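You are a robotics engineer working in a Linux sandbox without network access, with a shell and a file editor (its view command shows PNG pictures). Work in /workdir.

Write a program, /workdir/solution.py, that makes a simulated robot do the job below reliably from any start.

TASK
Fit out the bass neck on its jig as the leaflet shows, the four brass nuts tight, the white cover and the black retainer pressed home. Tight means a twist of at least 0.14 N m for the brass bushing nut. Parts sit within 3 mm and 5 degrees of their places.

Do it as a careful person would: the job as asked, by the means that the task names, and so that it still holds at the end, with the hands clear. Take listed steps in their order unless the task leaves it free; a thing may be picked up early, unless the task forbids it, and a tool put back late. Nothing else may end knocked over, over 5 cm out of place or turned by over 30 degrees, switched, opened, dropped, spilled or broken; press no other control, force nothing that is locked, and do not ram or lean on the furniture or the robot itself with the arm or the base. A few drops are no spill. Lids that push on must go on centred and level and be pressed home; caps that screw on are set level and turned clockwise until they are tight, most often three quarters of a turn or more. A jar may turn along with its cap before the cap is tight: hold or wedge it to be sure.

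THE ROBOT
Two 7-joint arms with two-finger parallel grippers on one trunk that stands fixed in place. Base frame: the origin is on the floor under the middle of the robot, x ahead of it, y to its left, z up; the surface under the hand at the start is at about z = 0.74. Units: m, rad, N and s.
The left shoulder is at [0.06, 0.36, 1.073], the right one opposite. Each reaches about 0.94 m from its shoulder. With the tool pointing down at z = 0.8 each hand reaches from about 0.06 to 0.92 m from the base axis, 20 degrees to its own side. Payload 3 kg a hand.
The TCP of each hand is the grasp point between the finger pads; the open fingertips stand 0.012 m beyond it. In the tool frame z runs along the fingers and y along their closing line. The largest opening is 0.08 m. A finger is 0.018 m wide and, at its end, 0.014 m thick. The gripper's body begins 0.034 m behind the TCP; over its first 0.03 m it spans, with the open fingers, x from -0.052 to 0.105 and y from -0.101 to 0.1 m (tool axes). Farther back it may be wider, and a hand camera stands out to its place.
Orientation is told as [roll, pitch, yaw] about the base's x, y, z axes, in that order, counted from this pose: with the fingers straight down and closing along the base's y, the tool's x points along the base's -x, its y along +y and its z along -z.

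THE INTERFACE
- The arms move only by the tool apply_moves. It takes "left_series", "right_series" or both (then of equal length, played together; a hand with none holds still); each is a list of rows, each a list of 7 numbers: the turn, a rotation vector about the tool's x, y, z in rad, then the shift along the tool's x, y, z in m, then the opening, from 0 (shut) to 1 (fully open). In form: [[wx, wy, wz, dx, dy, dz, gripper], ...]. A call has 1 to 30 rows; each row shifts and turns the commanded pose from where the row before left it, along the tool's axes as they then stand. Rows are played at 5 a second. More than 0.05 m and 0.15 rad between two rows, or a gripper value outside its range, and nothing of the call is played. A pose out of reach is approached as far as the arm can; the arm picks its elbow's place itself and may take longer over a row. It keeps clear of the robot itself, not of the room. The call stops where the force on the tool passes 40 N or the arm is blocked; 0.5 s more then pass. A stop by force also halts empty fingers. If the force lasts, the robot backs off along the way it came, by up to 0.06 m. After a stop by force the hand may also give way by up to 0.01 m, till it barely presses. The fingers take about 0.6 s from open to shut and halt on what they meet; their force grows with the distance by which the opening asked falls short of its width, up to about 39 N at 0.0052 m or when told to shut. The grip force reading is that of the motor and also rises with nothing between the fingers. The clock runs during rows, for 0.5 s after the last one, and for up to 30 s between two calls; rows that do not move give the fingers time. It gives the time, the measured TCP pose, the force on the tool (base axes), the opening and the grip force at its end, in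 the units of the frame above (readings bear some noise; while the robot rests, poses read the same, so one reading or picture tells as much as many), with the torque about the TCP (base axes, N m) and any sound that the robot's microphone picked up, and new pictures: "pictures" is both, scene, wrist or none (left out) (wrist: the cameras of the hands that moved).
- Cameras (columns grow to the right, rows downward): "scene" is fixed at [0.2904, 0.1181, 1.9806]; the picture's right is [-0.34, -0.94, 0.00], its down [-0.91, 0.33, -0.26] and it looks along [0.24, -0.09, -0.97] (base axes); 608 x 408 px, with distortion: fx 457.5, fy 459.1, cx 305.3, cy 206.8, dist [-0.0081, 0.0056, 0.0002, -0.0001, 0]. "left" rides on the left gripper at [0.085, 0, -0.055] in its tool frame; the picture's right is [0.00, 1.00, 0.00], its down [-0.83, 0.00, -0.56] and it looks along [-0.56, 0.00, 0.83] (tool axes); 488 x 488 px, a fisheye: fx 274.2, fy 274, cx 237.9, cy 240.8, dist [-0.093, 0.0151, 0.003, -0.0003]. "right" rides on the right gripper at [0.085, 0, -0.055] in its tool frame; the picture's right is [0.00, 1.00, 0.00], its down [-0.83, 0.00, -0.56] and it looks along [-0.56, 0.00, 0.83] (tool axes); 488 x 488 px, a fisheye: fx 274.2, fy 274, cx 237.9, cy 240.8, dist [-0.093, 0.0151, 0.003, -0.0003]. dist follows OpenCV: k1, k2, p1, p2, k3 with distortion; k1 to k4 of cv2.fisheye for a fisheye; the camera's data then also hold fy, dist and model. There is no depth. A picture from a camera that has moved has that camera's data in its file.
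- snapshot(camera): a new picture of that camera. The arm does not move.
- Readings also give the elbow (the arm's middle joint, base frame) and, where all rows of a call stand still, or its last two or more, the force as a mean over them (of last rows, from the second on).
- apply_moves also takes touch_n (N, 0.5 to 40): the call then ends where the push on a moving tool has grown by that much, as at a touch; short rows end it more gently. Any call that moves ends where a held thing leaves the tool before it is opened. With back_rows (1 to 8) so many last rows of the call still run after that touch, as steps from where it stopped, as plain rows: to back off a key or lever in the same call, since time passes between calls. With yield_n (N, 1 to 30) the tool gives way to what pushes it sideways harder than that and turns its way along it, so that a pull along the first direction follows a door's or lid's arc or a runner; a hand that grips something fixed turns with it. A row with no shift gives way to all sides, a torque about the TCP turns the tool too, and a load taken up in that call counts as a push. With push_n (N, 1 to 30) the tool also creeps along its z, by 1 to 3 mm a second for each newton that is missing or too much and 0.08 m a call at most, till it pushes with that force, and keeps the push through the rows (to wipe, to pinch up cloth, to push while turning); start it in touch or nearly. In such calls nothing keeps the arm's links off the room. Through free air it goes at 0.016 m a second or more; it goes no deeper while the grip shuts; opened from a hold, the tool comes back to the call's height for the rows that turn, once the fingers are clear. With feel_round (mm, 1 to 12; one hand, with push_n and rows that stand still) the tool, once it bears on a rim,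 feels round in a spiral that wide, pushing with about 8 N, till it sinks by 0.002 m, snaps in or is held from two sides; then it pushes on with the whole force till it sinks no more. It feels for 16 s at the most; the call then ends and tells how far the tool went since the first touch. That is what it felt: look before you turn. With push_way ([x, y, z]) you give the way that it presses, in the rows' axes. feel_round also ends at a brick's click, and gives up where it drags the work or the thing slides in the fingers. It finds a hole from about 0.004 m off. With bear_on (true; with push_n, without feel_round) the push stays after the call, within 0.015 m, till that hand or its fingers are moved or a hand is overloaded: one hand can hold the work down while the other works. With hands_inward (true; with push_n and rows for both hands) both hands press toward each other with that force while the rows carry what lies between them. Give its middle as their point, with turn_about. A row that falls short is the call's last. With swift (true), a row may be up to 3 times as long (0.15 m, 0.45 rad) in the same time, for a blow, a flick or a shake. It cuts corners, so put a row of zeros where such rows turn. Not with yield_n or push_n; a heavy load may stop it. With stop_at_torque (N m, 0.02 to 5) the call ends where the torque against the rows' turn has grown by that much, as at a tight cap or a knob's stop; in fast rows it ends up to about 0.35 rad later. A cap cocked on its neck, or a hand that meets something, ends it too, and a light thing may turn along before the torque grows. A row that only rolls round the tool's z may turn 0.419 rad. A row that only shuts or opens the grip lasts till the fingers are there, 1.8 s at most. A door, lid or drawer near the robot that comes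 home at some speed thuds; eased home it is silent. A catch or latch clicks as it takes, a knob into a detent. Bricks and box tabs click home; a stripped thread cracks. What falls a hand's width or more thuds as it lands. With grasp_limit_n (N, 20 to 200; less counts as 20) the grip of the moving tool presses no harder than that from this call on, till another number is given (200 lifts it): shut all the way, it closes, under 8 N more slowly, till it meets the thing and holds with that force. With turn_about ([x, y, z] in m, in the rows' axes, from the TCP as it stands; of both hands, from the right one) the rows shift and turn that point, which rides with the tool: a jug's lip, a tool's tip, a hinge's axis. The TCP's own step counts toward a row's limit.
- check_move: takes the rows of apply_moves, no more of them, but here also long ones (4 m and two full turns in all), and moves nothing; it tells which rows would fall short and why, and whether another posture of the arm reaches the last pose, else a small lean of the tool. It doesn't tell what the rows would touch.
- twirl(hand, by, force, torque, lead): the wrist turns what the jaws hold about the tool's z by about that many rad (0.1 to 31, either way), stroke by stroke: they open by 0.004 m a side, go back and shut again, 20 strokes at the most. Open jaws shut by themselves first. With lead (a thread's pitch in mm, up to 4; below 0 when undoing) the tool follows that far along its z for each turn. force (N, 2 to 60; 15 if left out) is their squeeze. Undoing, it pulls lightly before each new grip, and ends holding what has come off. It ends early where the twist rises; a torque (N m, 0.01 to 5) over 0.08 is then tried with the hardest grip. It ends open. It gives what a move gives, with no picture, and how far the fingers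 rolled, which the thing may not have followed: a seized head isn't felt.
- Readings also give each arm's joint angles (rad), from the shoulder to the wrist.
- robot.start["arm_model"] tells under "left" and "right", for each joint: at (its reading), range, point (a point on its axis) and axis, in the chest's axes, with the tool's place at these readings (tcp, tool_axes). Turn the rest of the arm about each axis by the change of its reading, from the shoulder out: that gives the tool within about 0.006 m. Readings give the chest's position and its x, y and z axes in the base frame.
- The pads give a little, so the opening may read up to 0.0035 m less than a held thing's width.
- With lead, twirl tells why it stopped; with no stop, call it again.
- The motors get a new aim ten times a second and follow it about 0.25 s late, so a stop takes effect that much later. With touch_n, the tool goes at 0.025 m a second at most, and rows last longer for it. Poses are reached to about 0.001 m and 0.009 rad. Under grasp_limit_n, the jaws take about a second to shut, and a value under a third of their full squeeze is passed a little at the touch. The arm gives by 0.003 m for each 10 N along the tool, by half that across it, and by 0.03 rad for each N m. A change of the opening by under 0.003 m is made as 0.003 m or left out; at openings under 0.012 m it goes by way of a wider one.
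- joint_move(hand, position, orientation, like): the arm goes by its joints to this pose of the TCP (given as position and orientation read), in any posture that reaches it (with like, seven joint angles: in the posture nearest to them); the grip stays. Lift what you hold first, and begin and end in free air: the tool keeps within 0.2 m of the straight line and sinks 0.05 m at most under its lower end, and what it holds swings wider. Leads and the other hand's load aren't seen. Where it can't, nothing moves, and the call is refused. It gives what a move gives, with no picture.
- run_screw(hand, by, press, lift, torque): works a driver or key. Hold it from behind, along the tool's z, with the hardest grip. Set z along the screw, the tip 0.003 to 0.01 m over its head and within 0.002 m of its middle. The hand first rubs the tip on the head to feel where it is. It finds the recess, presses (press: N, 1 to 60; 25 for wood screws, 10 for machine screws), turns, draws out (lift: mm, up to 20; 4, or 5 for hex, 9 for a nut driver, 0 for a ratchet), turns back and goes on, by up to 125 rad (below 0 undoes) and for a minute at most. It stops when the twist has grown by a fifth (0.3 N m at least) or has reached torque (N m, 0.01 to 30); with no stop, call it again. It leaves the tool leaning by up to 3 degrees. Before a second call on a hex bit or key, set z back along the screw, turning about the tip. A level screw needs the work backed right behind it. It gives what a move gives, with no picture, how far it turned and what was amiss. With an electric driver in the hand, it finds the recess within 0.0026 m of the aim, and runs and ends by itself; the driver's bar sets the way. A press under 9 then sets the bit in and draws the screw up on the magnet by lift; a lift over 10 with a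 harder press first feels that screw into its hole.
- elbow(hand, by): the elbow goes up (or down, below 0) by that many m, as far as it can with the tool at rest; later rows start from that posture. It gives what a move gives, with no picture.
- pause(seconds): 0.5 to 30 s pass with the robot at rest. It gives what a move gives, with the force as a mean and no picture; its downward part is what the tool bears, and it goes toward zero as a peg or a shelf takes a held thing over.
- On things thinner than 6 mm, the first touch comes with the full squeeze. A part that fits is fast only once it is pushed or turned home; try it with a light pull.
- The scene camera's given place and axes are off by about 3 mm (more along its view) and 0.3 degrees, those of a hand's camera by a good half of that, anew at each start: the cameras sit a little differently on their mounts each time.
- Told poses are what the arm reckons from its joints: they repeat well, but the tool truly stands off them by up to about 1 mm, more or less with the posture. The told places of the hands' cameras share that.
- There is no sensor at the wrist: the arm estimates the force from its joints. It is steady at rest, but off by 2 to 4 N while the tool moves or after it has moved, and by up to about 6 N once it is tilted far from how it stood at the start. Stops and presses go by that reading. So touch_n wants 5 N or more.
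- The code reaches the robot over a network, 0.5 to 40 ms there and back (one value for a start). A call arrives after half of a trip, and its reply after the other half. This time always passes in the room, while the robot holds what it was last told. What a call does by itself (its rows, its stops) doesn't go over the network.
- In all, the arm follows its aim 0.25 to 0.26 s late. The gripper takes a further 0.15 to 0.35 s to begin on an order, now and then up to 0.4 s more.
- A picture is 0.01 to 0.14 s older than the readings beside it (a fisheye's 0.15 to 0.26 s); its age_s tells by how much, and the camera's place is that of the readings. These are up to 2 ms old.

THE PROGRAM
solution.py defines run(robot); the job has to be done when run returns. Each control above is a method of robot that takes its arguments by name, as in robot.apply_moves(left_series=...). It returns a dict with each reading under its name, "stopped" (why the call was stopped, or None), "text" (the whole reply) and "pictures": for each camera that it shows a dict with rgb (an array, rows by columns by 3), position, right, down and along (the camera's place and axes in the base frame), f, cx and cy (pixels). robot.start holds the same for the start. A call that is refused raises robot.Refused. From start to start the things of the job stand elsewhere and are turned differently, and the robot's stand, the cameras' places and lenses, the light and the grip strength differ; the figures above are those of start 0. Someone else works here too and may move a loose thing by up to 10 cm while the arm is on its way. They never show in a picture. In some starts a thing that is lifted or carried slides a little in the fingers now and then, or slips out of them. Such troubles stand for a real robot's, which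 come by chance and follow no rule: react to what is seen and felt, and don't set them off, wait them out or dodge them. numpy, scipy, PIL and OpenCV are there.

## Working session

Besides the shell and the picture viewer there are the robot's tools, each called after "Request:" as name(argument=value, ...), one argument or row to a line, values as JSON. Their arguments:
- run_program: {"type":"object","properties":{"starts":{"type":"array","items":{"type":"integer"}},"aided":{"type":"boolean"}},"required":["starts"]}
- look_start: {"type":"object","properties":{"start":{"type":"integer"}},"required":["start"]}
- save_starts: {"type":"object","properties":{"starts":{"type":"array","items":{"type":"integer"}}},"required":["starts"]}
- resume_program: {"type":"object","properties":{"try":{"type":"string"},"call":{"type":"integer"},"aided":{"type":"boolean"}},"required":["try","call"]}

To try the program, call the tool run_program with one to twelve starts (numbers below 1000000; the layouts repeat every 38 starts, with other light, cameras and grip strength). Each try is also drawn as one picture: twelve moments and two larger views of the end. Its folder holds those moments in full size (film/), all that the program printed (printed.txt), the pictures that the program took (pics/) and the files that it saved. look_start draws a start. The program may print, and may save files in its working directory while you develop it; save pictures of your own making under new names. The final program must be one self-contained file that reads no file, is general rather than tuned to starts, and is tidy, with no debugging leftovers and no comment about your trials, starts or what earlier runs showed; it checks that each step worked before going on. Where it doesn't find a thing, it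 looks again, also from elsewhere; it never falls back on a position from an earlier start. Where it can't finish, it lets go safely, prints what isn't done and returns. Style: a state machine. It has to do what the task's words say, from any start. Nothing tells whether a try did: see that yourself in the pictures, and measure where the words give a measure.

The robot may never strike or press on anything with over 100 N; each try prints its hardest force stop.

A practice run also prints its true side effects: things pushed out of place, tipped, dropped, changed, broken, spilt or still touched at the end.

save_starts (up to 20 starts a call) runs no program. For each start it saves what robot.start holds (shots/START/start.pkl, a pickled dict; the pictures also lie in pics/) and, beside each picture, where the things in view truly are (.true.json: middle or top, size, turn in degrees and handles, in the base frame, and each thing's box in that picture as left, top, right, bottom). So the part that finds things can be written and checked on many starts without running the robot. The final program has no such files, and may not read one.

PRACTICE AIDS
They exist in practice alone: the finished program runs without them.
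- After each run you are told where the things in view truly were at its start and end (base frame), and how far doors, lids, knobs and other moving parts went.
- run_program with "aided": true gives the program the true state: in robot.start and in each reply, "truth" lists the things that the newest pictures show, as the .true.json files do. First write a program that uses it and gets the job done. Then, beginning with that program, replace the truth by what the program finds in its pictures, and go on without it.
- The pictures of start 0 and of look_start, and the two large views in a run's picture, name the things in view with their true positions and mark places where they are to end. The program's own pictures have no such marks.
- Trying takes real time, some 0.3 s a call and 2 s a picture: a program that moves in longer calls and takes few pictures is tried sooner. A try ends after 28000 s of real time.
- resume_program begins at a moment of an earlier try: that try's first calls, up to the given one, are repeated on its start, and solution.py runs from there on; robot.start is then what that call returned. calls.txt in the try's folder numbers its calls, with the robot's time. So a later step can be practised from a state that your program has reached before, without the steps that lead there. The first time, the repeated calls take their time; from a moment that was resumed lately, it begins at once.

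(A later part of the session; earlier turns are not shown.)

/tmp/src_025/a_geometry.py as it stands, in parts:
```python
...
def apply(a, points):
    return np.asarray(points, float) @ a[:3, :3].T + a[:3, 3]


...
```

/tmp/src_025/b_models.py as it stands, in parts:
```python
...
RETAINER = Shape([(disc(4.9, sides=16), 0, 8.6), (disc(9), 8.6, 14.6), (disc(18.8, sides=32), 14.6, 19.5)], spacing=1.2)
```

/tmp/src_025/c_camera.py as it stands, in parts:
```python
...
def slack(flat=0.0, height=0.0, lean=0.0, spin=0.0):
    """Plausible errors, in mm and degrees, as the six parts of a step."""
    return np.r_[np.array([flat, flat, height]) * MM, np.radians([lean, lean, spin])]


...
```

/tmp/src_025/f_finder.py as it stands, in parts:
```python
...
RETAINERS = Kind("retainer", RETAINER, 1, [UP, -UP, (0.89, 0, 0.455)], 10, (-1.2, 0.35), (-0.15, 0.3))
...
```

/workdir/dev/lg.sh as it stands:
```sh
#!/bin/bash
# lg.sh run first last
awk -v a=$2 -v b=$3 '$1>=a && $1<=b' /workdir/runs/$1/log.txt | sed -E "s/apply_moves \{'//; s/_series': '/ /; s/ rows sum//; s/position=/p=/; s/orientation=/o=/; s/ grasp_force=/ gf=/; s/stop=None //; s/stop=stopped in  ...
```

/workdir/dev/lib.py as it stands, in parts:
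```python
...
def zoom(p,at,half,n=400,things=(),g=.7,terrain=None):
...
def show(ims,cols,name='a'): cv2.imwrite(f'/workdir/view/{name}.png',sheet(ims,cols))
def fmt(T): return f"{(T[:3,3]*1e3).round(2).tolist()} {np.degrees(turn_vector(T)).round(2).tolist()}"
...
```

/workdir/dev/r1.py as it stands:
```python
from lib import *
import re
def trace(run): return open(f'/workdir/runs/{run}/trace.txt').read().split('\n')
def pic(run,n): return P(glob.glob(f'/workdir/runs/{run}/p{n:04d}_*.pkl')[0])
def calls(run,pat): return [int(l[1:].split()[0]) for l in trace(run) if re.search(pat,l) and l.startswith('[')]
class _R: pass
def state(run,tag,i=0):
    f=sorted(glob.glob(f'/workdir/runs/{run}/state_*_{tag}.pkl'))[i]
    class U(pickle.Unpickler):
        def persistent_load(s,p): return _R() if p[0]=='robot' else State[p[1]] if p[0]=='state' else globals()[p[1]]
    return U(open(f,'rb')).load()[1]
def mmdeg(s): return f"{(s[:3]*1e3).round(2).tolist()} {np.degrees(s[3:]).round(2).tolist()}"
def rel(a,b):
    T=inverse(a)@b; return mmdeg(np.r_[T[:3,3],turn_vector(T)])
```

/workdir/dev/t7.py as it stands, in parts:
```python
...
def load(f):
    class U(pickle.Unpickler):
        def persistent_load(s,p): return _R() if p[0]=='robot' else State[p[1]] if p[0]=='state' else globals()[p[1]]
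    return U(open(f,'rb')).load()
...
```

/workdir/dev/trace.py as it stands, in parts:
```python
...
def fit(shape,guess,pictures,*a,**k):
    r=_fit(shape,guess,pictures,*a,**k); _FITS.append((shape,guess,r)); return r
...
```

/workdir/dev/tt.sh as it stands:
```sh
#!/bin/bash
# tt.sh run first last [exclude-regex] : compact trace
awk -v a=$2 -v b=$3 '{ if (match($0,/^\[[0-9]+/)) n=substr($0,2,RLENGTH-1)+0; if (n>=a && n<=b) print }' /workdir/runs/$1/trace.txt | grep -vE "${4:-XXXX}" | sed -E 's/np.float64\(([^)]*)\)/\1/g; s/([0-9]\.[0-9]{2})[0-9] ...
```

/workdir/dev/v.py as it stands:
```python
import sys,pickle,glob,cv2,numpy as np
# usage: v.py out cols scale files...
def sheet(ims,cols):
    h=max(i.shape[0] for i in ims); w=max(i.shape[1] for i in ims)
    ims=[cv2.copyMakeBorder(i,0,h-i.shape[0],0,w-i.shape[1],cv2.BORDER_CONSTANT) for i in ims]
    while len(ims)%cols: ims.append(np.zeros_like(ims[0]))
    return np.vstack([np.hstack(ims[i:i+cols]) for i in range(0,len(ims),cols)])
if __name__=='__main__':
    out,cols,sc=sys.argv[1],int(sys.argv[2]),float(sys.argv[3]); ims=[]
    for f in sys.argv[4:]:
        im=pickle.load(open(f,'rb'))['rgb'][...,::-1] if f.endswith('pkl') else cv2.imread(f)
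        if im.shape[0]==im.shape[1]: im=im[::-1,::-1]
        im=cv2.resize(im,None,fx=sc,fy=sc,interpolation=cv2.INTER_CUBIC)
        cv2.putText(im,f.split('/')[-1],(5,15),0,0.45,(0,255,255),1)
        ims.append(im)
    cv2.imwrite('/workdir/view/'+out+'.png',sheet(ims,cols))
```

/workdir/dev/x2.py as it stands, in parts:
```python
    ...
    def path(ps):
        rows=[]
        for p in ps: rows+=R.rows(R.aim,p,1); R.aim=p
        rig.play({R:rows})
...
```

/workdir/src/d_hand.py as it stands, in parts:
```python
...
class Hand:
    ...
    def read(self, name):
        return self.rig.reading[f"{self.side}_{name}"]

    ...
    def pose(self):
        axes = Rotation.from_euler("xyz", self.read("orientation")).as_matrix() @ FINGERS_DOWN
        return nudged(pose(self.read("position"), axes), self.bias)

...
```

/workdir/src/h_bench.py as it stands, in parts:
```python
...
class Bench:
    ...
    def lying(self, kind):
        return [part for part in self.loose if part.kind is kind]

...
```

```bash
cd /workdir && for s in 22 30 32; do echo == $s; grep -h -B7 -A5 -E '^[A-Z_]+:' runs/027_start$s/trace.txt | sed -E 's/np.float64//g; s/, / /g; s/ t=[0-9]+//' | cut -c1-190; done; grep -h "passed its limit" runs/027_start5/log.txt | sed -E 's/stop=stopped.*measured one//' | cut -c1-300; grep -h 'insert False' runs/027_*/trace.txt | cut -c1-120
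```

```text
== 22
[97]  drift [-0.02 -0.2 0.26] s=0.66 n=285
[104]  push 8 {'feel_round': 3} went [0.2 -1.3 -5.2] z 799.0 F [-0.8 0.4 3.0] ['stopped in row 3 (right hand): it sank and bears again or is held from two sides; the com']
[104]  insert True off [0.12 -0.85 -0.08] [0.02 -0.11 -0.21]
[107]  seen_in machine head 1/1 True s=0.53 n=234 tones [0.31 0.09 0.03] off [-0.2 -0.8 0.1]  TRUE [0.712 0.04 0.797] -90.0 0
[107] MOVE machine head [542.0 -346.0 767.0] seat right>right cost 0.1 lean 0,0 w14 p0.0
[109]  sure machine head [-0.79 0.39 0.02] [0.0 -0.0 -0.69] s=0.59 n=221
[112]  grasp w 0.0132 want 0.0137 miss [0.24 0.0 -0.01]
MACHINE_HEADS: the machine head has slipped out of the fingers
[115] STATE RECOVER real 505
[123]  found in 7s [('mach' [500.0 -343.0 767.0] (0.56) 0)]
[127]  examine machine head [481.46 -330.27 740.01] [-0.0 0.0 -34.58] -> ['[481.6 -330.56 739.92] [-0.0 0.0 -34.39]']
[127]  search_near [ 0.548 -0.316  0.832] missing {}
[127]  TRUTH [([526 -233 767] 116.0 0) ([435 -288 767] -42.0 0) ([712 40 797] -90.0 0) ([500 -344 767] -125.0 0)]
== 30
[379]  drift [-0.2 -0.19 0.28] s=0.66 n=236
[382]  bears_on 0.15
[382]  insert False off [-0.59 -1.25 6.01] [0.07 -0.09 0.32]
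[385]  inhand [-0.1 0.1 -0.0] [0.1 -0.3 0.0] s=0.42/0.42 n=60  0.0178
[385]  drift [-0.26 -0.72 0.13] s=0.65 n=247
[388]  bears_on -0.2
[388]  insert False off [0.71 1.43 6.02] [0.09 -0.21 -0.18]
RETAINER: the retainer does not go into its seat
[390] STATE RECOVER real 1136
[401]  examine retainer [371.98 -46.28 740.07] [-0.38 0.2 0.03] -> ['[366.77 -48.31 742.11] [-69.6 -32.82 -113.75]']
[408]  found in 0s []
[408]  search_near [0.566 0.022 0.793] missing {}
[414]  anchor [-0.12 -0.44 0.08] [0.11 -0.04 0.16] s=0.55 n=2530
== 32
[154]  neck [0.9 0.53 4.98] [-0.96 0.16 0.21] s=0.71 n=693 to goal [-0.43 1.17 30.6] [-0.77 -0.1 0.18]
[157]  neck [0.17 -0.35 -3.14] [-1.32 -0.09 0.02] s=0.69 n=723 to goal [0.22 0.76 19.17] [-1.35 0.04 0.18]
[159]  neck [1.08 0.47 -0.25] [0.08 -0.08 0.1] s=0.71 n=673 to goal [-1.56 -0.24 26.21] [-0.12 0.03 -0.11]
[162]  neck [-0.27 -0.27 1.8] [-2.12 0.11 -0.01] s=0.71 n=708 to goal [-1.39 0.3 23.9] [-2.13 -0.14 -0.06]
[164]  neck [-0.2 0.11 1.79] [-0.3 -0.12 -0.02] s=0.71 n=675 to goal [0.41 -0.39 27.98] [-0.25 -0.24 0.1]
[167]  neck [-0.44 -0.44 5.34] [-2.74 -0.38 -0.14] s=0.71 n=726 to goal [1.13 -1.29 25.53] [-2.49 -0.39 0.01]
[167]  neck end [-0.44 -0.44 5.34] [-2.74 -0.38 -0.14] s=0.71 n=726 to goal [1.13 -1.29 25.53] [-2.49 -0.39 0.01]
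NECK: the neck does not slip over the posts
[168] STATE RECOVER real 556
[184]  TRUTH [([518 335 753] -87.0 0)]
[185] STATE NECK real 595
[185] MOVE neck [518.0 335.0 754.0] seat left>left cost 0.9 lean 0,0 w48 p0.0
[189]  neck [-0.51 0.12 0.02] [-0.03 -0.24 0.02] s=0.78 n=688 to goal [-131.19 18.73 -43.45] [-0.14 -0.25 2.99]
54 t=143.3 apply_moves {'left_series': '17 rows sum [-0.0, 0.0, -0.0, 0.0002, -0.08, 0.0001] g=0.000', 'push_n': 6, 'push_way': [-0.0014085157897128903, 0.0013899377382772034, 0.9999980420762602]} -> 
55 t=143.9 apply_moves {'left_series': '3 rows sum [0.0, 0.0, 0.0, -0.0001, 0.0, -0.042] g=0.000'} -> 
354 t=634.5 apply_moves {'right_series': '1 rows sum [0.0, 0.0, 0.0, 0.0, 0.0, 0.0] g=0.575'} -> 
[331 t=572]  insert False off [-0.26, 0.23, 6.02] [-0.02, -0.19, 0.19]
[339 t=582]  insert False off [0.22, 0.28, 6.02] [-0.34, -0.19, 0.35]
[345 t=589]  insert False off [-0.46, -1.03, 6.02] [0.22, 0.33, 1.19]
[351 t=597]  insert False off [-0.07, 1.11, 6.01] [0.12, 0.09, -1.13]
[358 t=606]  insert False off [0.1, 0.38, 6.01] [-0.11, -0.09, -0.21]
[366 t=616]  insert False off [-0.4, -0.13, 6.01] [-0.08, 0.3, -0.11]
[376 t=628]  insert False off [1.24, 0.44, 6.02] [0.16, -0.09, -0.02]
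[382 t=636]  insert False off [-0.59, -1.25, 6.01] [0.07, -0.09, 0.32]
[388 t=643]  insert False off [0.71, 1.43, 6.02] [0.09, -0.21, -0.18]
```

```bash
cd /workdir && dev/tt.sh 027_start27 577 630 'STATE|anchor|seen_in (nut|bone|retainer|brass)' 200 | head -20; echo == 30; dev/tt.sh 027_start30 315 450 'STATE|anchor|seen_in (nut|bone|brass)' 200 | head -60
```

```text
[577] found in 9s [('cove' [620 -107 748] 0.6 23)]
[581] examine cover [618.62 -107.33 743.67] [-28.86 2.05 -124.69] -> ['[618.29 -107 744.57] [-33.27 7.57 -124.86]']
[581] search_near [ 0.62 -0.106 0.748] missing {}
[587] TRUTH [([621 -107 749] -125 27)]
COVER: no grip serves for the part as it lies
[600] examine cover [618.29 -107 744.57] [-33.27 7.57 -124.86] -> ['[618.75 -107.39 742.51] [-24.03 2.27 -125.43]']
[600] found in 0s []
[600] search_near [ 0.62 -0.107 0.749] missing {}
[606] TRUTH [([621 -107 749] -125 27)]
[607] MOVE cover [620 -107 747] seat left>left cost 1.7 lean 12,10 w22 p0.2
[609] sure cover [-0.46 -0.67 0.61] [-2.34 1.01 0.18] s=0.76 n=108
[614] grasp w 0.0202 want 0.0216 miss [-0.98 0 0.63]
[617] inhand [-0.7 -0.6 -0.4] [0.1 -0.7 2] s=0.70/0.70 n=66 0.0202
[617] drift [-0.3 -0.57 -0.02] s=0.78 n=226
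[619] insert True off [0.1 -0.11 -0.69] [-0.15 0.19 -0.02]
[622] seen_in cover 1/1 True s=0.88 n=108 tones [0.84 0.09 0.02] off [0 -0.1 2] TRUE [0.516 0.248 0.799] -90.0 0
[626] push 22 {} went [-0.2 0.2 -1.3] z 815.0 F [-6 -2.5 21.9] ['heard: snap']
[628] seen_in cover 1/1 True s=0.91 n=126 tones [0.77 0.09 0.02] off [-0.1 0.3 0.6] TRUE [0.516 0.248 0.798] -90.0 0
== 30
[316] MOVE retainer [471 -176 750] seat right>right cost 0.4 lean 13,0 w19 p0.0
[318] sure retainer [-0.22 -0.08 -0.02] [0.35 -0.37 0.3] s=0.50 n=62
[321] grasp w 0.0178 want 0.0188 miss [-0.22 0 -0.1]
[324] inhand [-0 0 -0.3] [-0 0 0] s=0.45/0.45 n=55 0.0178
[324] drift [-0.17 -0.61 0.26] s=0.66 n=234
[331] bears_on 0.64
[331] insert False off [-0.26 0.23 6.02] [-0.02 -0.19 0.19]
[334] inhand [-0.4 -0 -0] [0.1 -0.4 -0] s=0.54/0.54 n=55 0.0178
[334] drift [-0 -0.63 0.21] s=0.64 n=242
[339] bears_on -0.3
[339] insert False off [0.22 0.28 6.02] [-0.34 -0.19 0.35]
[342] inhand [-0.3 0 -0] [0.1 -0.2 -0] s=0.48/0.48 n=58 0.0178
[342] drift [0 -0.29 0.12] s=0.66 n=241
[345] bears_on -0.17
[345] insert False off [-0.46 -1.03 6.02] [0.22 0.33 1.19]
[348] inhand [0.1 -0.2 0] [-0.1 -0.2 0] s=0.43/0.43 n=55 0.0178
[348] drift [-0.25 -0.51 0.14] s=0.65 n=234
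[351] bears_on -0.04
[351] insert False off [-0.07 1.11 6.01] [0.12 0.09 -1.13]
[354] inhand [-0.3 0.2 -0] [0.1 0.2 -0] s=0.48/0.48 n=58 0.0178
[354] drift [-0.09 -0.88 0.14] s=0.65 n=247
[358] bears_on 0.08
[358] insert False off [0.1 0.38 6.01] [-0.11 -0.09 -0.21]
[361] inhand [-0.1 0.1 -0] [0.1 0.2 0] s=0.41/0.41 n=58 0.0178
[361] drift [-0.26 -0.65 0.18] s=0.64 n=245
[366] bears_on -0.09
[366] insert False off [-0.4 -0.13 6.01] [-0.08 0.3 -0.11]
[369] inhand [0.2 -0.1 -0] [0 0.1 0] s=0.50/0.50 n=58 0.0178
[369] drift [0 -0.53 0.21] s=0.66 n=231
[376] bears_on -0.12
[376] insert False off [1.24 0.44 6.02] [0.16 -0.09 -0.02]
[379] inhand [0.8 -0 -0.2] [0 5.6 0] s=0.54/0.45 n=60 SLID 0.0178
[379] drift [-0.2 -0.19 0.28] s=0.66 n=236
[382] bears_on 0.15
[382] insert False off [-0.59 -1.25 6.01] [0.07 -0.09 0.32]
[385] inhand [-0.1 0.1 -0] [0.1 -0.3 0] s=0.42/0.42 n=60 0.0178
[385] drift [-0.26 -0.72 0.13] s=0.65 n=247
[388] bears_on -0.2
[388] insert False off [0.71 1.43 6.02] [0.09 -0.21 -0.18]
RETAINER: the retainer does not go into its seat
[401] examine retainer [371.98 -46.28 740.07] [-0.38 0.2 0.03] -> ['[366.77 -48.31 742.11] [-69.6 -32.82 -113.75]']
[408] found in 0s []
[408] search_near [0.566 0.022 0.793] missing {}
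[414] TRUTH [([372 -42 746] -72 64)]
[415] MOVE retainer [372 -42 747] seat right>right cost 1.7 lean 48,15 w19 p0.0
[417] sure retainer [0.95 0.07 -0] [-0 0 1.59] s=0.63 n=89
[420] grasp w 0.0178 want 0.0188 miss [0.72 0 -0.73]
[423] inhand [-0.1 -0 -0.1] [0.4 -0.3 -0] s=0.70/0.70 n=61 0.0178
[423] drift [-0.23 -0.58 -0.04] s=0.64 n=274
[431] insert True off [-0.21 0.06 -0.66] [-0.08 -0.1 -0.07]
[434] seen_in retainer 1/1 True s=0.72 n=66 tones [-0.1 0.04 -0.01] off [0.5 -0.3 1.3] TRUE [0.566 0.023 0.802] -74.0 0
[437] push 22 {} went [0.5 0.3 -1.1] z 822.1 F [-3.9 -3.2 23.2] ['heard: snap']
[439] seen_in retainer 1/1 True s=0.51 n=51 tones [-0.41 0.03 -0] off [-0.5 -0.2 -0] TRUE [0.566 0.023 0.8] -73.0 0
[440] MOVE cover [613 -386 745] seat right>right cost 0.0 lean 0,0 w22 p0.0
[442] sure cover [-1.06 -0.19 0.01] [0 -0 0.15] s=0.88 n=126
[445] grasp w 0.0202 want 0.0216 miss [-0.25 0 0.15]
[448] inhand [-0.2 0.2 -0.1] [-0.4 -0.2 0.5] s=0.63/0.63 n=92 0.0202
[448] drift [0.14 -0.07 0.01] s=0.52 n=310
```

```bash
cd /workdir && echo == 32; dev/tt.sh 027_start32 115 225 'STATE|anchor|seen_in (nut|bone|brass)' 170 | head -48; echo == 5;  dev/tt.sh 027_start5 38 75 'STATE' 200; dev/lg.sh 027_start5 50 56 330;  dev/lg.sh 027_start5 350 356 330
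```

```text
== 32
[116] insert True off [0.25 -0.26 0.02] [0.1 -0.01 0.01]
[119] seen_in MH 1/1 True s=0.61 n=232 tones [0.52 0.12 0.04] off [0.2 0.1 0.2] TRUE [0.618 0.056 0.797] 90.0 0
[125] seen_in MH 3/3 True s=0.64 n=682 tones [0.45 0.11 0.03] off [0 0.2 -0.1] TRUE [0.712 -0.01 0.797] -90.0 0
[125] seen_in MH 3/3 True s=0.61 n=701 tones [0.44 0.11 0.03] off [0.6 0.1 -0.1] TRUE [0.618 -0.01 0.797] 90.0 0
[125] seen_in MH 3/3 True s=0.61 n=675 tones [0.65 0.09 0.03] off [0.1 0.3 -0.5] TRUE [0.712 0.055 0.797] -90.0 0
[125] seen_in MH 3/3 True s=0.60 n=660 tones [0.58 0.1 0.03] off [0.4 -0.4 -0.3] TRUE [0.618 0.056 0.797] 90.0 0
[126] MOVE neck [518 334 752] seat left>left cost 0.9 lean 0,0 w48 p0.0
[130] neck [0.11 -0.07 0.23] [0.24 -0.09 -0.06] s=0.76 n=691 to goal [-132 18.12 -43.46] [-0.08 -0.13 2.62]
[134] grasp w 0.0479 want 0.048 miss [-0.17 0 0.36]
[138] neck [-2.56 -0.5 3.91] [-2.48 0.29 -0.28] s=0.71 n=584 to goal [-3.74 0.12 68.01] [-2.32 0.32 -0.35]
[140] neck [-0.53 -0.45 7.04] [-1.28 -0.35 -0.16] s=0.69 n=646 to goal [-0.8 -0.47 53.82] [-1.43 -0.31 -0.17]
[142] neck [0.11 0.11 2.53] [-0.56 0.22 -0.02] s=0.70 n=685 to goal [-1.26 0.27 31.04] [-0.67 0.03 -0.18]
[144] neck [-0.35 -0.25 1.47] [-0.43 -0.05 -0.03] s=0.70 n=694 to goal [-0.22 0.37 27.31] [-0.42 -0.02 0.02]
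[147] neck [-0.17 -0.31 -2.44] [-1.3 -0.11 -0.06] s=0.68 n=717 to goal [-0.51 -0.5 19.68] [-1.26 0.1 -0.03]
[149] neck [0.41 0.37 1.81] [-0.41 -0.18 0.06] s=0.70 n=692 to goal [0.14 0.81 28.47] [-0.53 -0.18 0.03]
[152] neck [-0.13 -0.12 2.17] [-2.2 -0.12 -0.05] s=0.71 n=721 to goal [0.19 0.23 23.85] [-2.22 -0.12 -0]
[154] neck [0.9 0.53 4.98] [-0.96 0.16 0.21] s=0.71 n=693 to goal [-0.43 1.17 30.6] [-0.77 -0.1 0.18]
[157] neck [0.17 -0.35 -3.14] [-1.32 -0.09 0.02] s=0.69 n=723 to goal [0.22 0.76 19.17] [-1.35 0.04 0.18]
[159] neck [1.08 0.47 -0.25] [0.08 -0.08 0.1] s=0.71 n=673 to goal [-1.56 -0.24 26.21] [-0.12 0.03 -0.11]
[162] neck [-0.27 -0.27 1.8] [-2.12 0.11 -0.01] s=0.71 n=708 to goal [-1.39 0.3 23.9] [-2.13 -0.14 -0.06]
[164] neck [-0.2 0.11 1.79] [-0.3 -0.12 -0.02] s=0.71 n=675 to goal [0.41 -0.39 27.98] [-0.25 -0.24 0.1]
[167] neck [-0.44 -0.44 5.34] [-2.74 -0.38 -0.14] s=0.71 n=726 to goal [1.13 -1.29 25.53] [-2.49 -0.39 0.01]
[167] neck end [-0.44 -0.44 5.34] [-2.74 -0.38 -0.14] s=0.71 n=726 to goal [1.13 -1.29 25.53] [-2.49 -0.39 0.01]
NECK: the neck does not slip over the posts
[184] TRUTH [([518 335 753] -87 0)]
[185] MOVE neck [518 335 754] seat left>left cost 0.9 lean 0,0 w48 p0.0
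[189] neck [-0.51 0.12 0.02] [-0.03 -0.24 0.02] s=0.78 n=688 to goal [-131.19 18.73 -43.45] [-0.14 -0.25 2.99]
[193] grasp w 0.0479 want 0.048 miss [0.33 0 0.23]
[197] neck [-1.78 -0.57 9.83] [-3.61 0.39 -0.04] s=0.72 n=605 to goal [-1.65 -0.08 75.57] [-3.69 0.31 0.01]
[199] neck [0.5 0.09 9.02] [-1.66 -0.29 0.11] s=0.71 n=618 to goal [-0.13 -0.34 54.59] [-1.45 -0.26 0.11]
[201] neck [-0.47 0.21 4.89] [-1.02 0.1 -0.14] s=0.70 n=678 to goal [0.3 0.5 33.88] [-1.15 -0.16 0.14]
[203] neck [-0.04 -0.44 5] [-0.93 0.03 -0.06] s=0.70 n=683 to goal [0.31 0.22 30.49] [-0.88 0.21 0.06]
[206] neck [-0.24 -0.21 -4.2] [-1.05 -0.04 -0.02] s=0.68 n=707 to goal [0.11 0.16 18.5] [-1.12 0.07 0.08]
[208] neck [-0.16 0.39 3.83] [-0.64 -0.09 0.01] s=0.70 n=663 to goal [-1.06 0.01 29.53] [-0.56 -0.02 -0.19]
[211] neck [0.01 -0.43 11.11] [-2.05 0.11 -0.01] s=0.69 n=708 to goal [-0.45 1.22 22.74] [-1.97 0.08 -0.26]
[213] neck [-0.41 0.28 3.88] [-0.69 -0.15 -0.06] s=0.70 n=657 to goal [-1.33 1.38 29.81] [-0.78 -0.35 -0.09]
[216] neck [0.38 -0.07 -1.82] [-1.59 0.04 0.12] s=0.71 n=704 to goal [-1.07 0.44 21] [-1.62 -0.03 0.09]
[218] neck [0.4 0.01 4.24] [-0.84 -0.01 0.02] s=0.71 n=666 to goal [-0.28 -0.43 28.94] [-0.69 -0.03 0.11]
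[221] neck [-0.36 0.14 0.82] [-0.11 -0.14 -0.05] s=0.68 n=695 to goal [-0.53 -0.77 13.67] [-0.28 -0 0.1]
== 5
[43] examine bone nut [617.33 -46.98 747.98] [-0 -0 19.7] -> ['[617.28 -46.99 748.05] [-0 -0 19.33]']
[47] examine retainer [447.31 -196.33 739.97] [-0 0 1.03] -> ['[446.91 -196.41 738.53] [-0.06 0.65 131.41]']
[48] DRAG cover left 1.1 lean 0 by [-80. -0. 0.]
[51] sure cover [-0.05 0.03 -0.01] [0 -0 -0] s=0.84 n=105
[54] push 6 {} went [-20.4 -0.6 1.7] z 763.3 F [-0.4 -1.5 1.6] ['the force on the tool passed its limit at 40 N (the readings']
[60] examine cover [518.71 -20.68 739.87] [-0 -0 25.18] -> ['[523.17 -15.74 739.95] [-0 -0 18.98]']
[60] DRAG cover left 0.5 lean 0 by [-46. -12. 0.]
[62] sure cover [0.02 0.33 -0] [0 -0 0.39] s=0.91 n=68
[65] push 6 {} went [-46.1 -11.9 0] z 761.7 F [0.3 1 5.3] []
[71] examine cover [477.1 -27.31 739.95] [-0 -0 19.37] -> ['[489.98 -26.78 739.88] [-0 -0 18.47]']
[72] MOVE MH [419 -264 767] seat right>right cost 0.1 lean 0,0 w14 p0.0
[75] sure MH [0.15 -0.51 -0] [-0 0 0.3] s=0.63 n=244
50 t=137.3 left 14 [-0.0019 0.0033 1.5692 -0.4494 -0.2862 0.2438] g=0.000'} -> p=[0.5411 -0.0187 0.8044] o=[0.002 0.0 -1.571] F=[0.4 -1.6 -0.5] T=[0.18 0.09 -0.02] w=0.0 gf=20.5 j=[0.613 0.597 0.054 1.969 -0.056 0.576 -0.866] :: 
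51 t=138.8 left 1 [0.0 0.0 0.0 0.0 0.0 0.0] g=0.000'} -> p=[0.5404 -0.0185 0.8046] o=[0.002 0.0 -1.571] F=[-0.7 -0.1 -0.3] T=[0.09 -0.08 0.05] w=0.0 gf=20.0 j=[0.613 0.595 0.054 1.972 -0.058 0.574 -0.864] :: 
52 t=139.9 left 2 [0.0015 0.0007 0.0014 -0.0005 -0.0021 0.0361] g=0.000'} -> p=[0.5386 -0.0197 0.7695] o=[0.0 0.002 -1.569] F=[0.2 -0.7 -1.0] T=[0.05 0.01 0.01] w=0.0 gf=20.7 j=[0.618 0.672 0.051 1.951 -0.066 0.52 -0.855] :: 
53 t=141.2 left 2 [0.0002 -0.0006 0.0013 -0.0001 -0.0003 0.0099] g=0.000' 'touch_n': 5} -> STOP2 the force on the tool ch p=[0.5382 -0.0197 0.7617] o=[-0.002 0.002 -1.569] F=[-0.1 -1.7 0.3] T=[0.15 -0.01 0.06] w=0.0 gf=20.7 j=[0.618 0.689 0.051 1.946 -0.068 0.51 -0.852] :: 
54 t=143.3 left 17 [-0.0 0.0 -0.0 0.0002 -0.08 0.0001] g=0.000' 'push_n': 6 } -> STOP8 the force on the tool pa p=[0.5178 -0.0203 0.7634] o=[0.0 -0.002 -1.571] F=[-0.4 -1.5 1.6] T=[0.0 -0.09 -0.06] w=0.0 gf=0.0 j=[0.634 0.654 0.056 2.011 -0.072 0.476 -0.829] ::  
55 t=143.9 left 3 [0.0 0.0 0.0 -0.0001 0.0 -0.042] g=0.000'} -> STOP1 the force on the tool pa p=[0.5171 -0.0198 0.7619] o=[0.0 0.0 -1.571] F=[0.2 -0.8 0.1] T=[0.23 0.03 0.04] w=0.0 gf=0.1 j=[0.635 0.656 0.054 2.014 -0.073 0.473 -0.827] ::  
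56 t=144.6 left 1 [0.0 0.0 0.0 0.0 0.0 0.0] g=0.000'} -> p=[0.5172 -0.0198 0.762] o=[0.0 0.0 -1.571] F=[0.3 -1.0 -0.5] T=[0.23 0.02 0.05] w=0.0 gf=0.1 j=[0.635 0.656 0.054 2.014 -0.073 0.473 -0.827] :: 
350 t=630.1 right 3 [-0.0001 0.0019 0.0115 -0.0603 0.029 -0.0276] g=0.000'} -> p=[0.3717 0.0064 0.7949] o=[0.0 -0.004 1.567] F=[0.2 0.2 1.5] T=[0.04 0.0 0.02] w=0.0389 gf=27.2 j=[1.302 0.401 -0.374 2.429 0.417 0.361 -1.004] :: 
351 t=630.9 right 1 [0.0 0.0 0.0 0.0 0.0 0.0] g=0.000'} -> p=[0.3714 0.0066 0.7949] o=[0.0 -0.004 1.567] F=[0.5 0.3 1.4] T=[0.06 0.02 0.05] w=0.0389 gf=26.5 j=[1.302 0.401 -0.372 2.429 0.417 0.361 -1.004] :: 
352 t=632.4 right 3 [-0.0018 -0.0168 0.0026 0.0015 0.0003 0.0342] g=0.000'} -> p=[0.3709 0.0049 0.7607] o=[0.002 -0.015 1.569] F=[-1.2 -0.3 1.0] T=[0.2 -0.15 -0.05] w=0.0389 gf=27.0 j=[1.211 0.49 -0.267 2.407 0.503 0.283 -1.079] :: 
353 t=633.3 right 2 [0.0001 -0.0014 0.0009 -0.0 -0.0001 0.0085] g=0.000' 'touch_n': 6} -> p=[0.3706 0.0053 0.7528] o=[0.0 -0.014 1.569] F=[-2.3 0.2 2.5] T=[0.12 -0.21 -0.03] w=0.0389 gf=27.1 j=[1.197 0.513 -0.25 2.398 0.515 0.265 -1.087] :: 
354 t=634.5 right 1 [0.0 0.0 0.0 0.0 0.0 0.0] g=0.575'} -> STOP1 the force on the tool pa p=[0.3717 0.0053 0.7525] o=[0.0 -0.014 1.569] F=[-3.2 -0.1 0.2] T=[0.08 -0.3 -0.06] w=0.0458 gf=0.0 j=[1.196 0.513 -0.25 2.396 0.513 0.267 -1.089] ::  
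355 t=635.8 right 4 [0.0 0.0 0.0 -0.0004 -0.0 -0.045] g=0.575'} -> p=[0.3713 0.005 0.7976] o=[0.002 -0.014 1.569] F=[-0.9 -0.9 0.0] T=[0.22 -0.16 -0.08] w=0.0458 gf=0.1 j=[1.269 0.386 -0.346 2.442 0.408 0.351 -1.007] :: 
356 t=636.5 right 1 [0.0 0.0 0.0 0.0 0.0 0.0] g=0.575'} -> p=[0.3715 0.0054 0.798] o=[0.002 -0.014 1.569] F=[-0.9 -1.0 0.2] T=[0.22 -0.18 -0.07] w=0.0458 gf=0.0 j=[1.271 0.386 -0.346 2.44 0.408 0.351 -1.005] :: 
```

```bash
cd /workdir && python3 - <<'EOF'
import glob,re,ast
for f in sorted(glob.glob('runs/02[4-7]_*/trace.txt')):
    L=open(f).read().split('\n'); out=[]; gf=None
    log={int(l.split()[0]):l for l in open(f.replace('trace','log'))}
    for l in L:
        m=re.search(r'^\[(\d+).* neck (\[.*?\]) (\[.*?\]) s=.* to goal (\[.*?\]) (\[.*?\])',l)
        if m:
            a,b,c,d=(ast.literal_eval(x) for x in m.groups()[1:])
            if c[2]>0: out.append(f'{b[0]:.1f}@{c[2]:.0f}')
            else: out.append('|')
            n=int(m.group(1))
            if c[2]>0 and gf is None: gf=re.search(r'grasp_force=([0-9.]+)',log[n-1] if 'left' in log[n-1][:50] else log[n-2]).group(1)
    print(f.split('/')[1],gf,' '.join(out)[:200])
EOF
```

```text
024_start0 39.0 | -0.8@57 0.2@48 -0.2@29 -0.1@25 0.0@14
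024_start1 39.1 | -0.5@58 0.7@45 -0.3@27 -0.1@26 -0.0@13
024_start20 38.0 | -1.2@62 -0.5@48 -0.3@27 -0.2@27 0.0@13
024_start3 32.8 | -0.3@58 0.0@46 -0.3@29 -0.1@26 -2.0@23 -0.2@27 0.1@13
025_start11 38.3 | 0.1@55 0.1@45 -0.0@28 -0.1@26 0.3@12
025_start13 None 
025_start14 28.0 | -0.2@55 | -2.1@76 -3.3@57 -2.7@42 1.0@35 1.1@3
025_start16 30.1 | -1.5@64 0.1@47 -0.1@27 -0.1@26 -0.1@12
025_start17 31.1 | -2.9@67 0.0@47 -0.2@28 -0.1@25 -0.2@11
025_start21 31.5 | -0.7@60 0.0@44 -0.3@29 0.1@26 -0.1@12
025_start24 29.1 | -0.7@59 -0.1@47 0.1@28 -0.1@25 0.2@11
025_start8 36.6 | 0.2@54 -0.1@47 -0.1@27 0.0@27 0.0@12
026_start13 31.9 | -2.5@67 0.1@44 -0.4@27 0.1@25 -0.4@13
026_start16 29.6 | -1.7@64 0.0@46 -0.1@29 -0.1@26 -2.0@23 -0.4@28 -1.7@22 -0.3@27 -2.0@23 -0.4@29 -0.1@12
026_start21 32.3 | -0.6@59 -0.1@46 -0.1@27 0.0@26 -0.1@12
026_start24 29.0 | -0.3@57 0.0@48 -0.2@28 -0.1@26 0.5@12
027_start22 44.6 | 0.1@57 -0.0@47 -0.2@28 -0.1@25 0.1@12
027_start25 23.8 | -0.6@59 -0.0@47 -0.3@29 -0.1@27 -1.9@21 -0.1@27 -0.6@16
027_start26 24.1 | -2.0@65 -0.0@46 0.1@28 -0.1@27 -0.1@13
027_start27 33.9 | -1.2@61 0.1@45 -0.2@27 0.1@27 -1.1@16
027_start30 32.0 | -2.6@70 -0.4@48 -0.2@28 -0.1@26 -0.0@13
027_start32 36.1 | -2.5@68 -1.3@54 -0.6@31 -0.4@27 -1.3@20 -0.4@28 -2.2@24 -1.0@31 -1.3@19 0.1@26 -2.1@24 -0.3@28 -2.7@26 | -3.6@76 -1.7@55 -1.0@34 -0.9@30 -1.1@18 -0.6@30 -2.0@23 -0.7@30 -1.6@21 -0.8@29 -0.1@14
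027_start36 41.2 | -2.0@66 -0.1@47 -0.2@28 -0.3@26 0.0@12
027_start5 26.8 | -2.0@65 -0.2@47 -0.0@27 0.1@24 -0.0@12
```

```bash
cd /workdir && python3 - <<'EOF'
import glob,re,ast,numpy as np
A=[]
for f in sorted(glob.glob('runs/02[0-7]_*/trace.txt')):
    T=open(f).read()
    m=re.search(r'\[(\d+) t=\d+\]  grasp w 0.04[78]\d* want 0.048',T); e=re.search(r'\[(\d+) t=\d+\]  neck end',T)
    if not m or not e: continue
    g,e=int(m.group(1)),int(e.group(1))
    log={int(l.split()[0]):l for l in open(f.replace('trace','log'))}
    def ft(ns):
        r=[ast.literal_eval(re.search(r' force=(\[.*?\])',log[n]).group(1))+ast.literal_eval(re.search(r'torque=(\[.*?\])',log[n]).group(1)) for n in ns if n in log and 'left_series' in log[n] and 'touch' not in log[n]]
        return np.mean(r,0) if r else np.full(6,np.nan)
    A.append(np.r_[ft(range(g+1,g+10)),ft(list(range(g-9,g-1))+list(range(e-9,e)))])
A=np.array(A); np.set_printoptions(precision=3,suppress=True); print(len(A)); print(np.nanmean(A,0)); print(np.nanstd(A,0)/len(A)**.5)
EOF
python3 - <<'EOF'
import json,glob
for t in json.load(open(glob.glob('/workdir/shots/0/pics/*scene*.true.json')[0])) if glob.glob('/workdir/shots/0/pics/*scene*.true.json') else []:
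    if 'neck' in str(t): print(t)
EOF
dev/tt.sh 025_start14 130 200 | grep -iE "neck" | head -20
```

```text
35
[ 0.009 -0.169 -5.605 -0.101  0.003  0.019  0.094 -0.217 -0.804  0.023
  0.002  0.013]
[0.139 0.109 0.155 0.017 0.016 0.014 0.157 0.127 0.204 0.02  0.019 0.013]
[135] neck [-1.4 0.67 1.16] [-0.19 0.76 0.07] s=0.37 n=650 to goal [1.42 -0.14 55.16] [-0 -0.07 0.06]
[135] neck end [-1.4 0.67 1.16] [-0.19 0.76 0.07] s=0.37 n=650 to goal [1.42 -0.14 55.16] [-0 -0.07 0.06]
NECK: the neck is not where it should be
[153] STATE NECK real 533
[153] MOVE neck [428 360 754] seat left>left cost 0.9 lean 0,0 w48 p0.0
[156] neck [-0.04 0.18 -0.13] [0.02 -0.34 -0.04] s=0.74 n=697 to goal [-187.96 43.8 -43.65] [-0.01 -0.03 -0.14]
[164] neck [-1.1 -1.5 9.46] [-2.09 -2.17 0.17] s=0.48 n=571 to goal [-1.21 -1.11 76.11] [-2.18 -2.2 0.14]
[166] neck [1.08 1.45 9.95] [-3.26 1.75 -0.1] s=0.69 n=692 to goal [-0.55 0.84 56.53] [-3.32 1.65 -0.39]
[168] neck [-0.98 -0.17 14.16] [-2.7 0.32 -0.69] s=0.66 n=675 to goal [-0.33 -0.79 41.76] [-2.65 0.06 -0.57]
[170] neck [0.45 -0.83 8.32] [1.02 -0.39 0.23] s=0.48 n=668 to goal [0.02 -1.53 35.23] [1.01 -0.6 0.13]
[173] neck [-0.42 0.92 -10.12] [1.13 0.98 0.32] s=0.51 n=768 to goal [-0.62 0.86 2.95] [1.39 0.71 0.27]
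[182] neck end [-0.23 -0.14 -2.04] [-1.56 -0.34 -0.15] s=0.63 n=2319 to goal [-0.39 0.73 0.4] [-0.11 0.15 0.2]
```

```bash
cd /workdir && sed -n 185,305p src/f_finder.py; cat dev/lib.py | sed -n 1,84p | grep -n "def " ; grep -n -i "reta" runs/027_start30/trace.txt | head -8 | sed -E 's/np.float64//g' | cut -c1-100,560-800
```

```text
    resting = np.abs(np.arccos(np.abs(kind.rests[:, 2])) - math.acos(min(abs(place[2, 2]), 1))).min() < 0.25
    return resting or floors_round(points, terrain, 3 * MM).max() > points[:, 2].min() + 2.5 * MM


def middle_of(kind, place):
    return apply(place, kind.shape.middle)


def is_level(place):
    return bool(abs(place[2, 2]) > 0.9999)


def tones_on(kind, place, pictures):
    """The tones that the pictures have where the part would be."""
    points = apply(place, kind.filling)
    return np.vstack([picture.sample(picture.project(points), picture.tones)[picture.shows(points)] for picture in pictures])


def tones_fit(kind, place, pictures):
    """Whether the part's own tones show at that place. No part is pink like the headstock or green like the plate."""
    tones = tones_on(kind, place, pictures)
    if len(tones) < 10:
        return False
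    (dim, bright), (_, warmth, greenness) = np.percentile(tones[:, 0], (40, 85)), np.median(tones, 0)
    if not -0.08 < greenness < (0.25 if kind is NUTS else 0.075):
        return False
    return bright > kind.lightness[0] and dim < kind.lightness[1] and kind.warmth[0] < warmth < kind.warmth[1]


def groove_depth(place, pictures):
    """How much darker the places of the bone nut's grooves are than the rest of that face; middling if it is hidden."""
    points = apply(place, np.array([[(x + beside, 0, 11.2) for x in (-15, -5, 5, 15)] for beside in (0, -2.5, 2.5)]) * MM)
    facing = [picture for picture in pictures if unit(picture.eye - place[:3, 3]) @ place[:3, 2] > 0.25]
    light = [picture.sample(picture.project(points), picture.tones)[..., 0] for picture in facing]
    return np.mean([np.median(one[1:].mean(0) - one[0]) for one in light]) if light else 0.07


def refine(kind, guess, pictures, terrain, level):
    """The sighting that a guess leads to, with the part kept on level ground at its height or left free."""
    loose = slack(2.5, 0.1, 0, 6) if level else slack(2.5, 1.5, 8, 8)
    place = fit(kind.shape, guess, pictures, loose, (5, 3, 2, 2) + (2, 1.5) * (not level), terrain).place
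    checks = [fit(kind.shape, place, [picture], slack(0.2, 0.2), (1.5,), terrain) for picture in pictures]
    whole = [len(kind.shape.seen_from(apply(inverse(place), picture.eye))) for picture in pictures]
    weights = np.minimum([one.count for one in checks] / np.maximum(0.7 * np.array(whole), 40), 1)
    if kind is WASHERS:
        weights *= [min(2 * abs(unit(picture.eye - place[:3, 3]) @ place[:3, 2]), 1) for picture in pictures]
    score = (weights @ [one.support for one in checks] + 0.1) / (weights.sum() + 0.4)
    score -= 0 if level else 0.11 if kind is WASHERS else 0.05
    score -= 0.06 * max(sunk(kind, place, terrain) / MM - 2.5, 0) + 0.04 * np.clip(overhang(kind, place, terrain) / MM - 1, 0, 3)
    return Sighting(kind, place, score * (could_stay(kind, place, terrain) and tones_fit(kind, place, pictures)))


def best_pictures(pictures, spot, terrain, count):
    """Those of the pictures that show the surroundings of the spot best."""
    points = np.r_[spot[:2], 0] + np.array([[0, 0, 0], [1, 1, 0], [1, -1, 0], [-1, 1, 0], [-1, -1, 0]]) * 8 * MM
    points[:, 2] = terrain.at(points) + 8 * MM
    ranked = []
    for picture in pictures:
        shown = (picture.shows(points) & ~terrain.hides(points, picture.eye)).mean()
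        way = picture.eye - points[0]
        if shown > 0.5 and np.linalg.norm(way) < 0.5 and way[2] > 0:
            ranked.append((np.linalg.norm(way) / shown / unit(way)[2] ** 0.5, picture))
    return [picture for _, picture in sorted(ranked, key=lambda pair: pair[0])[:count]]


def identify(kind, spot, pictures, terrain, thorough, former=None):
    """The best sighting of such a part near the spot; its score is 0 where there is none.

    If thorough, it is looked for in any attitude. former is a pose that it may still have.
    """
    views, found = best_pictures(pictures, spot, terrain, 4), [Sighting(kind, None, 0.0)]
    for anyhow in (False, True) if thorough else (False,):
        if not views or max(one.score for one in found) > SURE:
            break
        tried = {True: [], False: []}
        for guess in guesses(kind, spot, views, terrain, anyhow):
            resting, uneven = kind.rests_level(guess), len(levels_near(terrain, middle_of(kind, guess), kind.shape.radius)) > 1
            for level in [True] * resting + [False] * (uneven or not resting):
                if len(tried[level]) < 3 - level and all(gap(guess, other)[1] > 0.4 for other in tried[level]):
                    if sunk(kind, guess, terrain) < 5 * MM:
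                        tried[level].append(guess)
                        found += [refine(kind, guess, views, terrain, level)] if tones_fit(kind, guess, views) else []
    if views and former is not None and max(one.score for one in found) < SURE:
        found.append(refine(kind, former, views, terrain, kind.rests_level(former)))
    best = max(found, key=lambda one: one.score)
    if kind is BONES and best.score > 0:
        rolled = best.place @ pose([0, 0, 11.2 * MM], turn([math.pi, 0, 0]))
        return best._replace(place=max(best.place, rolled, key=lambda place: groove_depth(place, views)))
    return best


def find_parts(wanted, plan, pictures, terrain, last_seen, thorough):
    """Sightings of the wanted numbers of parts, on that part of the bench or where such a part was last seen.

    At so many of the oddest spots as thorough tells, parts are looked for in any attitude.
    """
    spots, found, terrain = odd_spots(plan, pictures, terrain)[:45], [], copy.deepcopy(terrain)

    def taken(points):
        return terrain.surface[terrain.cells(points)] == CLUTTER

    def accept(one, least):
        if one.score > least and sunk(one.kind, one.place, terrain) < 5 * MM:
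            points = apply(one.place, one.kind.filling)
            if np.mean(taken(points) & ~terrain.is_roofed(points)) < 0.2:
                found.append(one)
                terrain.add(one.kind.shape, one.place)

    for kind in filter(wanted.get, KINDS):
        enough, sightings = len(found) + wanted[kind], []
        circles = round_spots(plan, pictures, terrain)[:8] if kind is RETAINERS else []
        looks = [(middle_of(kind, last_seen[kind]), False, last_seen[kind])] if kind in last_seen else []
        looks += [(spot, False, None) for spot in circles + spots] + [(spot, True, None) for spot in spots[:thorough]]
        for spot, closely, former in looks:
            if len(found) < enough and (former is not None or not taken(spot)):
                sightings.append(identify(kind, spot, pictures, terrain, closely, former))
                accept(sightings[-1], SURE)
        for one in sorted(sightings, key=lambda one: -one.score):
            if len(found) < enough:
                accept(one, LIKELY)
    return found
6:def ori2R(o): return Rotation.from_euler('xyz',o).as_matrix()@FINGERS_DOWN
7:def P(f,mount=None):
18:def PP(g,mount=None): return [P(f,mount) for f in sorted(glob.glob('/workdir/runs/'+g))]
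19:def gam(im,g=0.6): return (255*(np.clip(im,0,255)/255.)**g).astype(np.uint8)
20:def zoom(p,at,half,n=400,things=(),g=.7,terrain=None):
29:def ortho(p,T,half,res=0.00025,grid=0.01,g=0.7):
38:def show(ims,cols,name='a'): cv2.imwrite(f'/workdir/view/{name}.png',sheet(ims,cols))
39:def fmt(T): return f"{(T[:3,3]*1e3).round(2).tolist()} {np.degrees(turn_vector(T)).round(2).tolist()}"
40:def fitpar(make,par,Ts,views,free,dof=slack(3,3,0,3),reaches=(3,2,1.5,1.5),terrain=None):
66:def cal(g,G,n=None):
69:def data(s):
1:[37 t=78]  found in 24s [('mach', [416.0, -113.0, 767.0], (0.66), 0), ('mach', [389.0, -182.0, 766), ('wash', [540.0, -262.0, 757.0], (0.7), 0), ('wash', [540.0, -210.0, 757.0], (0.63), 0), ('reta', [470.0, -175.0, 750.0], (0.6), 0)]
3:[47 t=129]  examine retainer [469.94, -174.6, 739.97] [-0.0, 0.0, 0.1] -> ['[472.85, -177.53, 740.
124:[316 t=549] STATE RETAINER real 948
125:[316 t=549] MOVE retainer [471.0, -176.0, 750.0] seat right>right cost 0.4 lean 13,0 w19 p0.0
126:[318 t=554]  sure retainer [-0.22, -0.08, -0.02] [0.35, -0.37, 0.3] s=0.50 n=62
164:RETAINER: the retainer does not go into its seat
166:[401 t=663]  examine retainer [371.98, -46.28, 740.07] [-0.38, 0.2, 0.03] -> ['[366.77, -48.31, 
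171:[415 t=688] STATE RETAINER real 1198
```

```bash
cd /workdir/dev && sed -n 3p ../runs/027_start30/trace.txt; sed -n 20,28p lib.py; cat > q10.py <<'EOF'
from r1 import *
run='027_start30'
b=state(run,'RETAINER').fitter.bench; part=b.lying(RETAINERS)[0]; print(fmt(part.place))
T=pose([.469,-.174,.740])
fs=sorted(glob.glob(f'/workdir/runs/{run}/p00*.pkl'))
ns=[int(os.path.basename(f)[1:5]) for f in fs]; ex=[n for n in ns if 43<n<=47]; print(ex)
ims=[]
for n in ex+[318]:
    p=pic(run,n); ims+=[zoom(p,part.middle,.022,300),zoom(p,part.middle,.022,300,[(RETAINER,part.place)])]
    print(n,[ (round(x.support,2),x.count) for x in (fit(RETAINER,part.place,[p],slack(.2,.2),(1.5,)),fit(RETAINER,T,[p],slack(1,.1),(3,2,1.5)))])
for n in (324,369):
    p=pic(run,n); ims.append(zoom(p,apply(p.tool,[0,0,.014]),.022,300))
show(ims,4)
EOF
python3 q10.py
```

```text
[47 t=129]  examine retainer [469.94, -174.6, 739.97] [-0.0, 0.0, 0.1] -> ['[472.85, -177.53, 740.89] [-6.44, -10.84, -16.14]']
def zoom(p,at,half,n=400,things=(),g=.7,terrain=None):
    at=np.array(at,float); a=at-p.eye; d=np.linalg.norm(a); a/=d
    r=-p.place[:3,0]; r=unit(r-a*(r@a)); dn=np.cross(a,r)
    t=(np.arange(n)+.5)/n*2-1; X,Y=np.meshgrid(t*half,t*half)
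    im=gam(p.sample(p.project(at+X[...,None]*r+Y[...,None]*dn),how=cv2.INTER_CUBIC)[...,::-1],g).copy()
    for S,T in things:
        idx,_,_=visible_edges(S,T,p,terrain); Q=apply(T,S.points[idx])-p.eye; Q=Q/(Q@a)[:,None]*d
        for q in Q: cv2.circle(im,(int((q@r/half+1)/2*n),int((q@dn/half+1)/2*n)),1,(0,0,255),-1)
    return im
[472.85, -177.53, 740.89] [-6.44, -10.84, -16.14]
[45, 47]
45 [(0.53, 54), (0.56, 51)]
47 [(0.59, 54), (0.56, 57)]
318 [(0.46, 63), (0.58, 63)]
```

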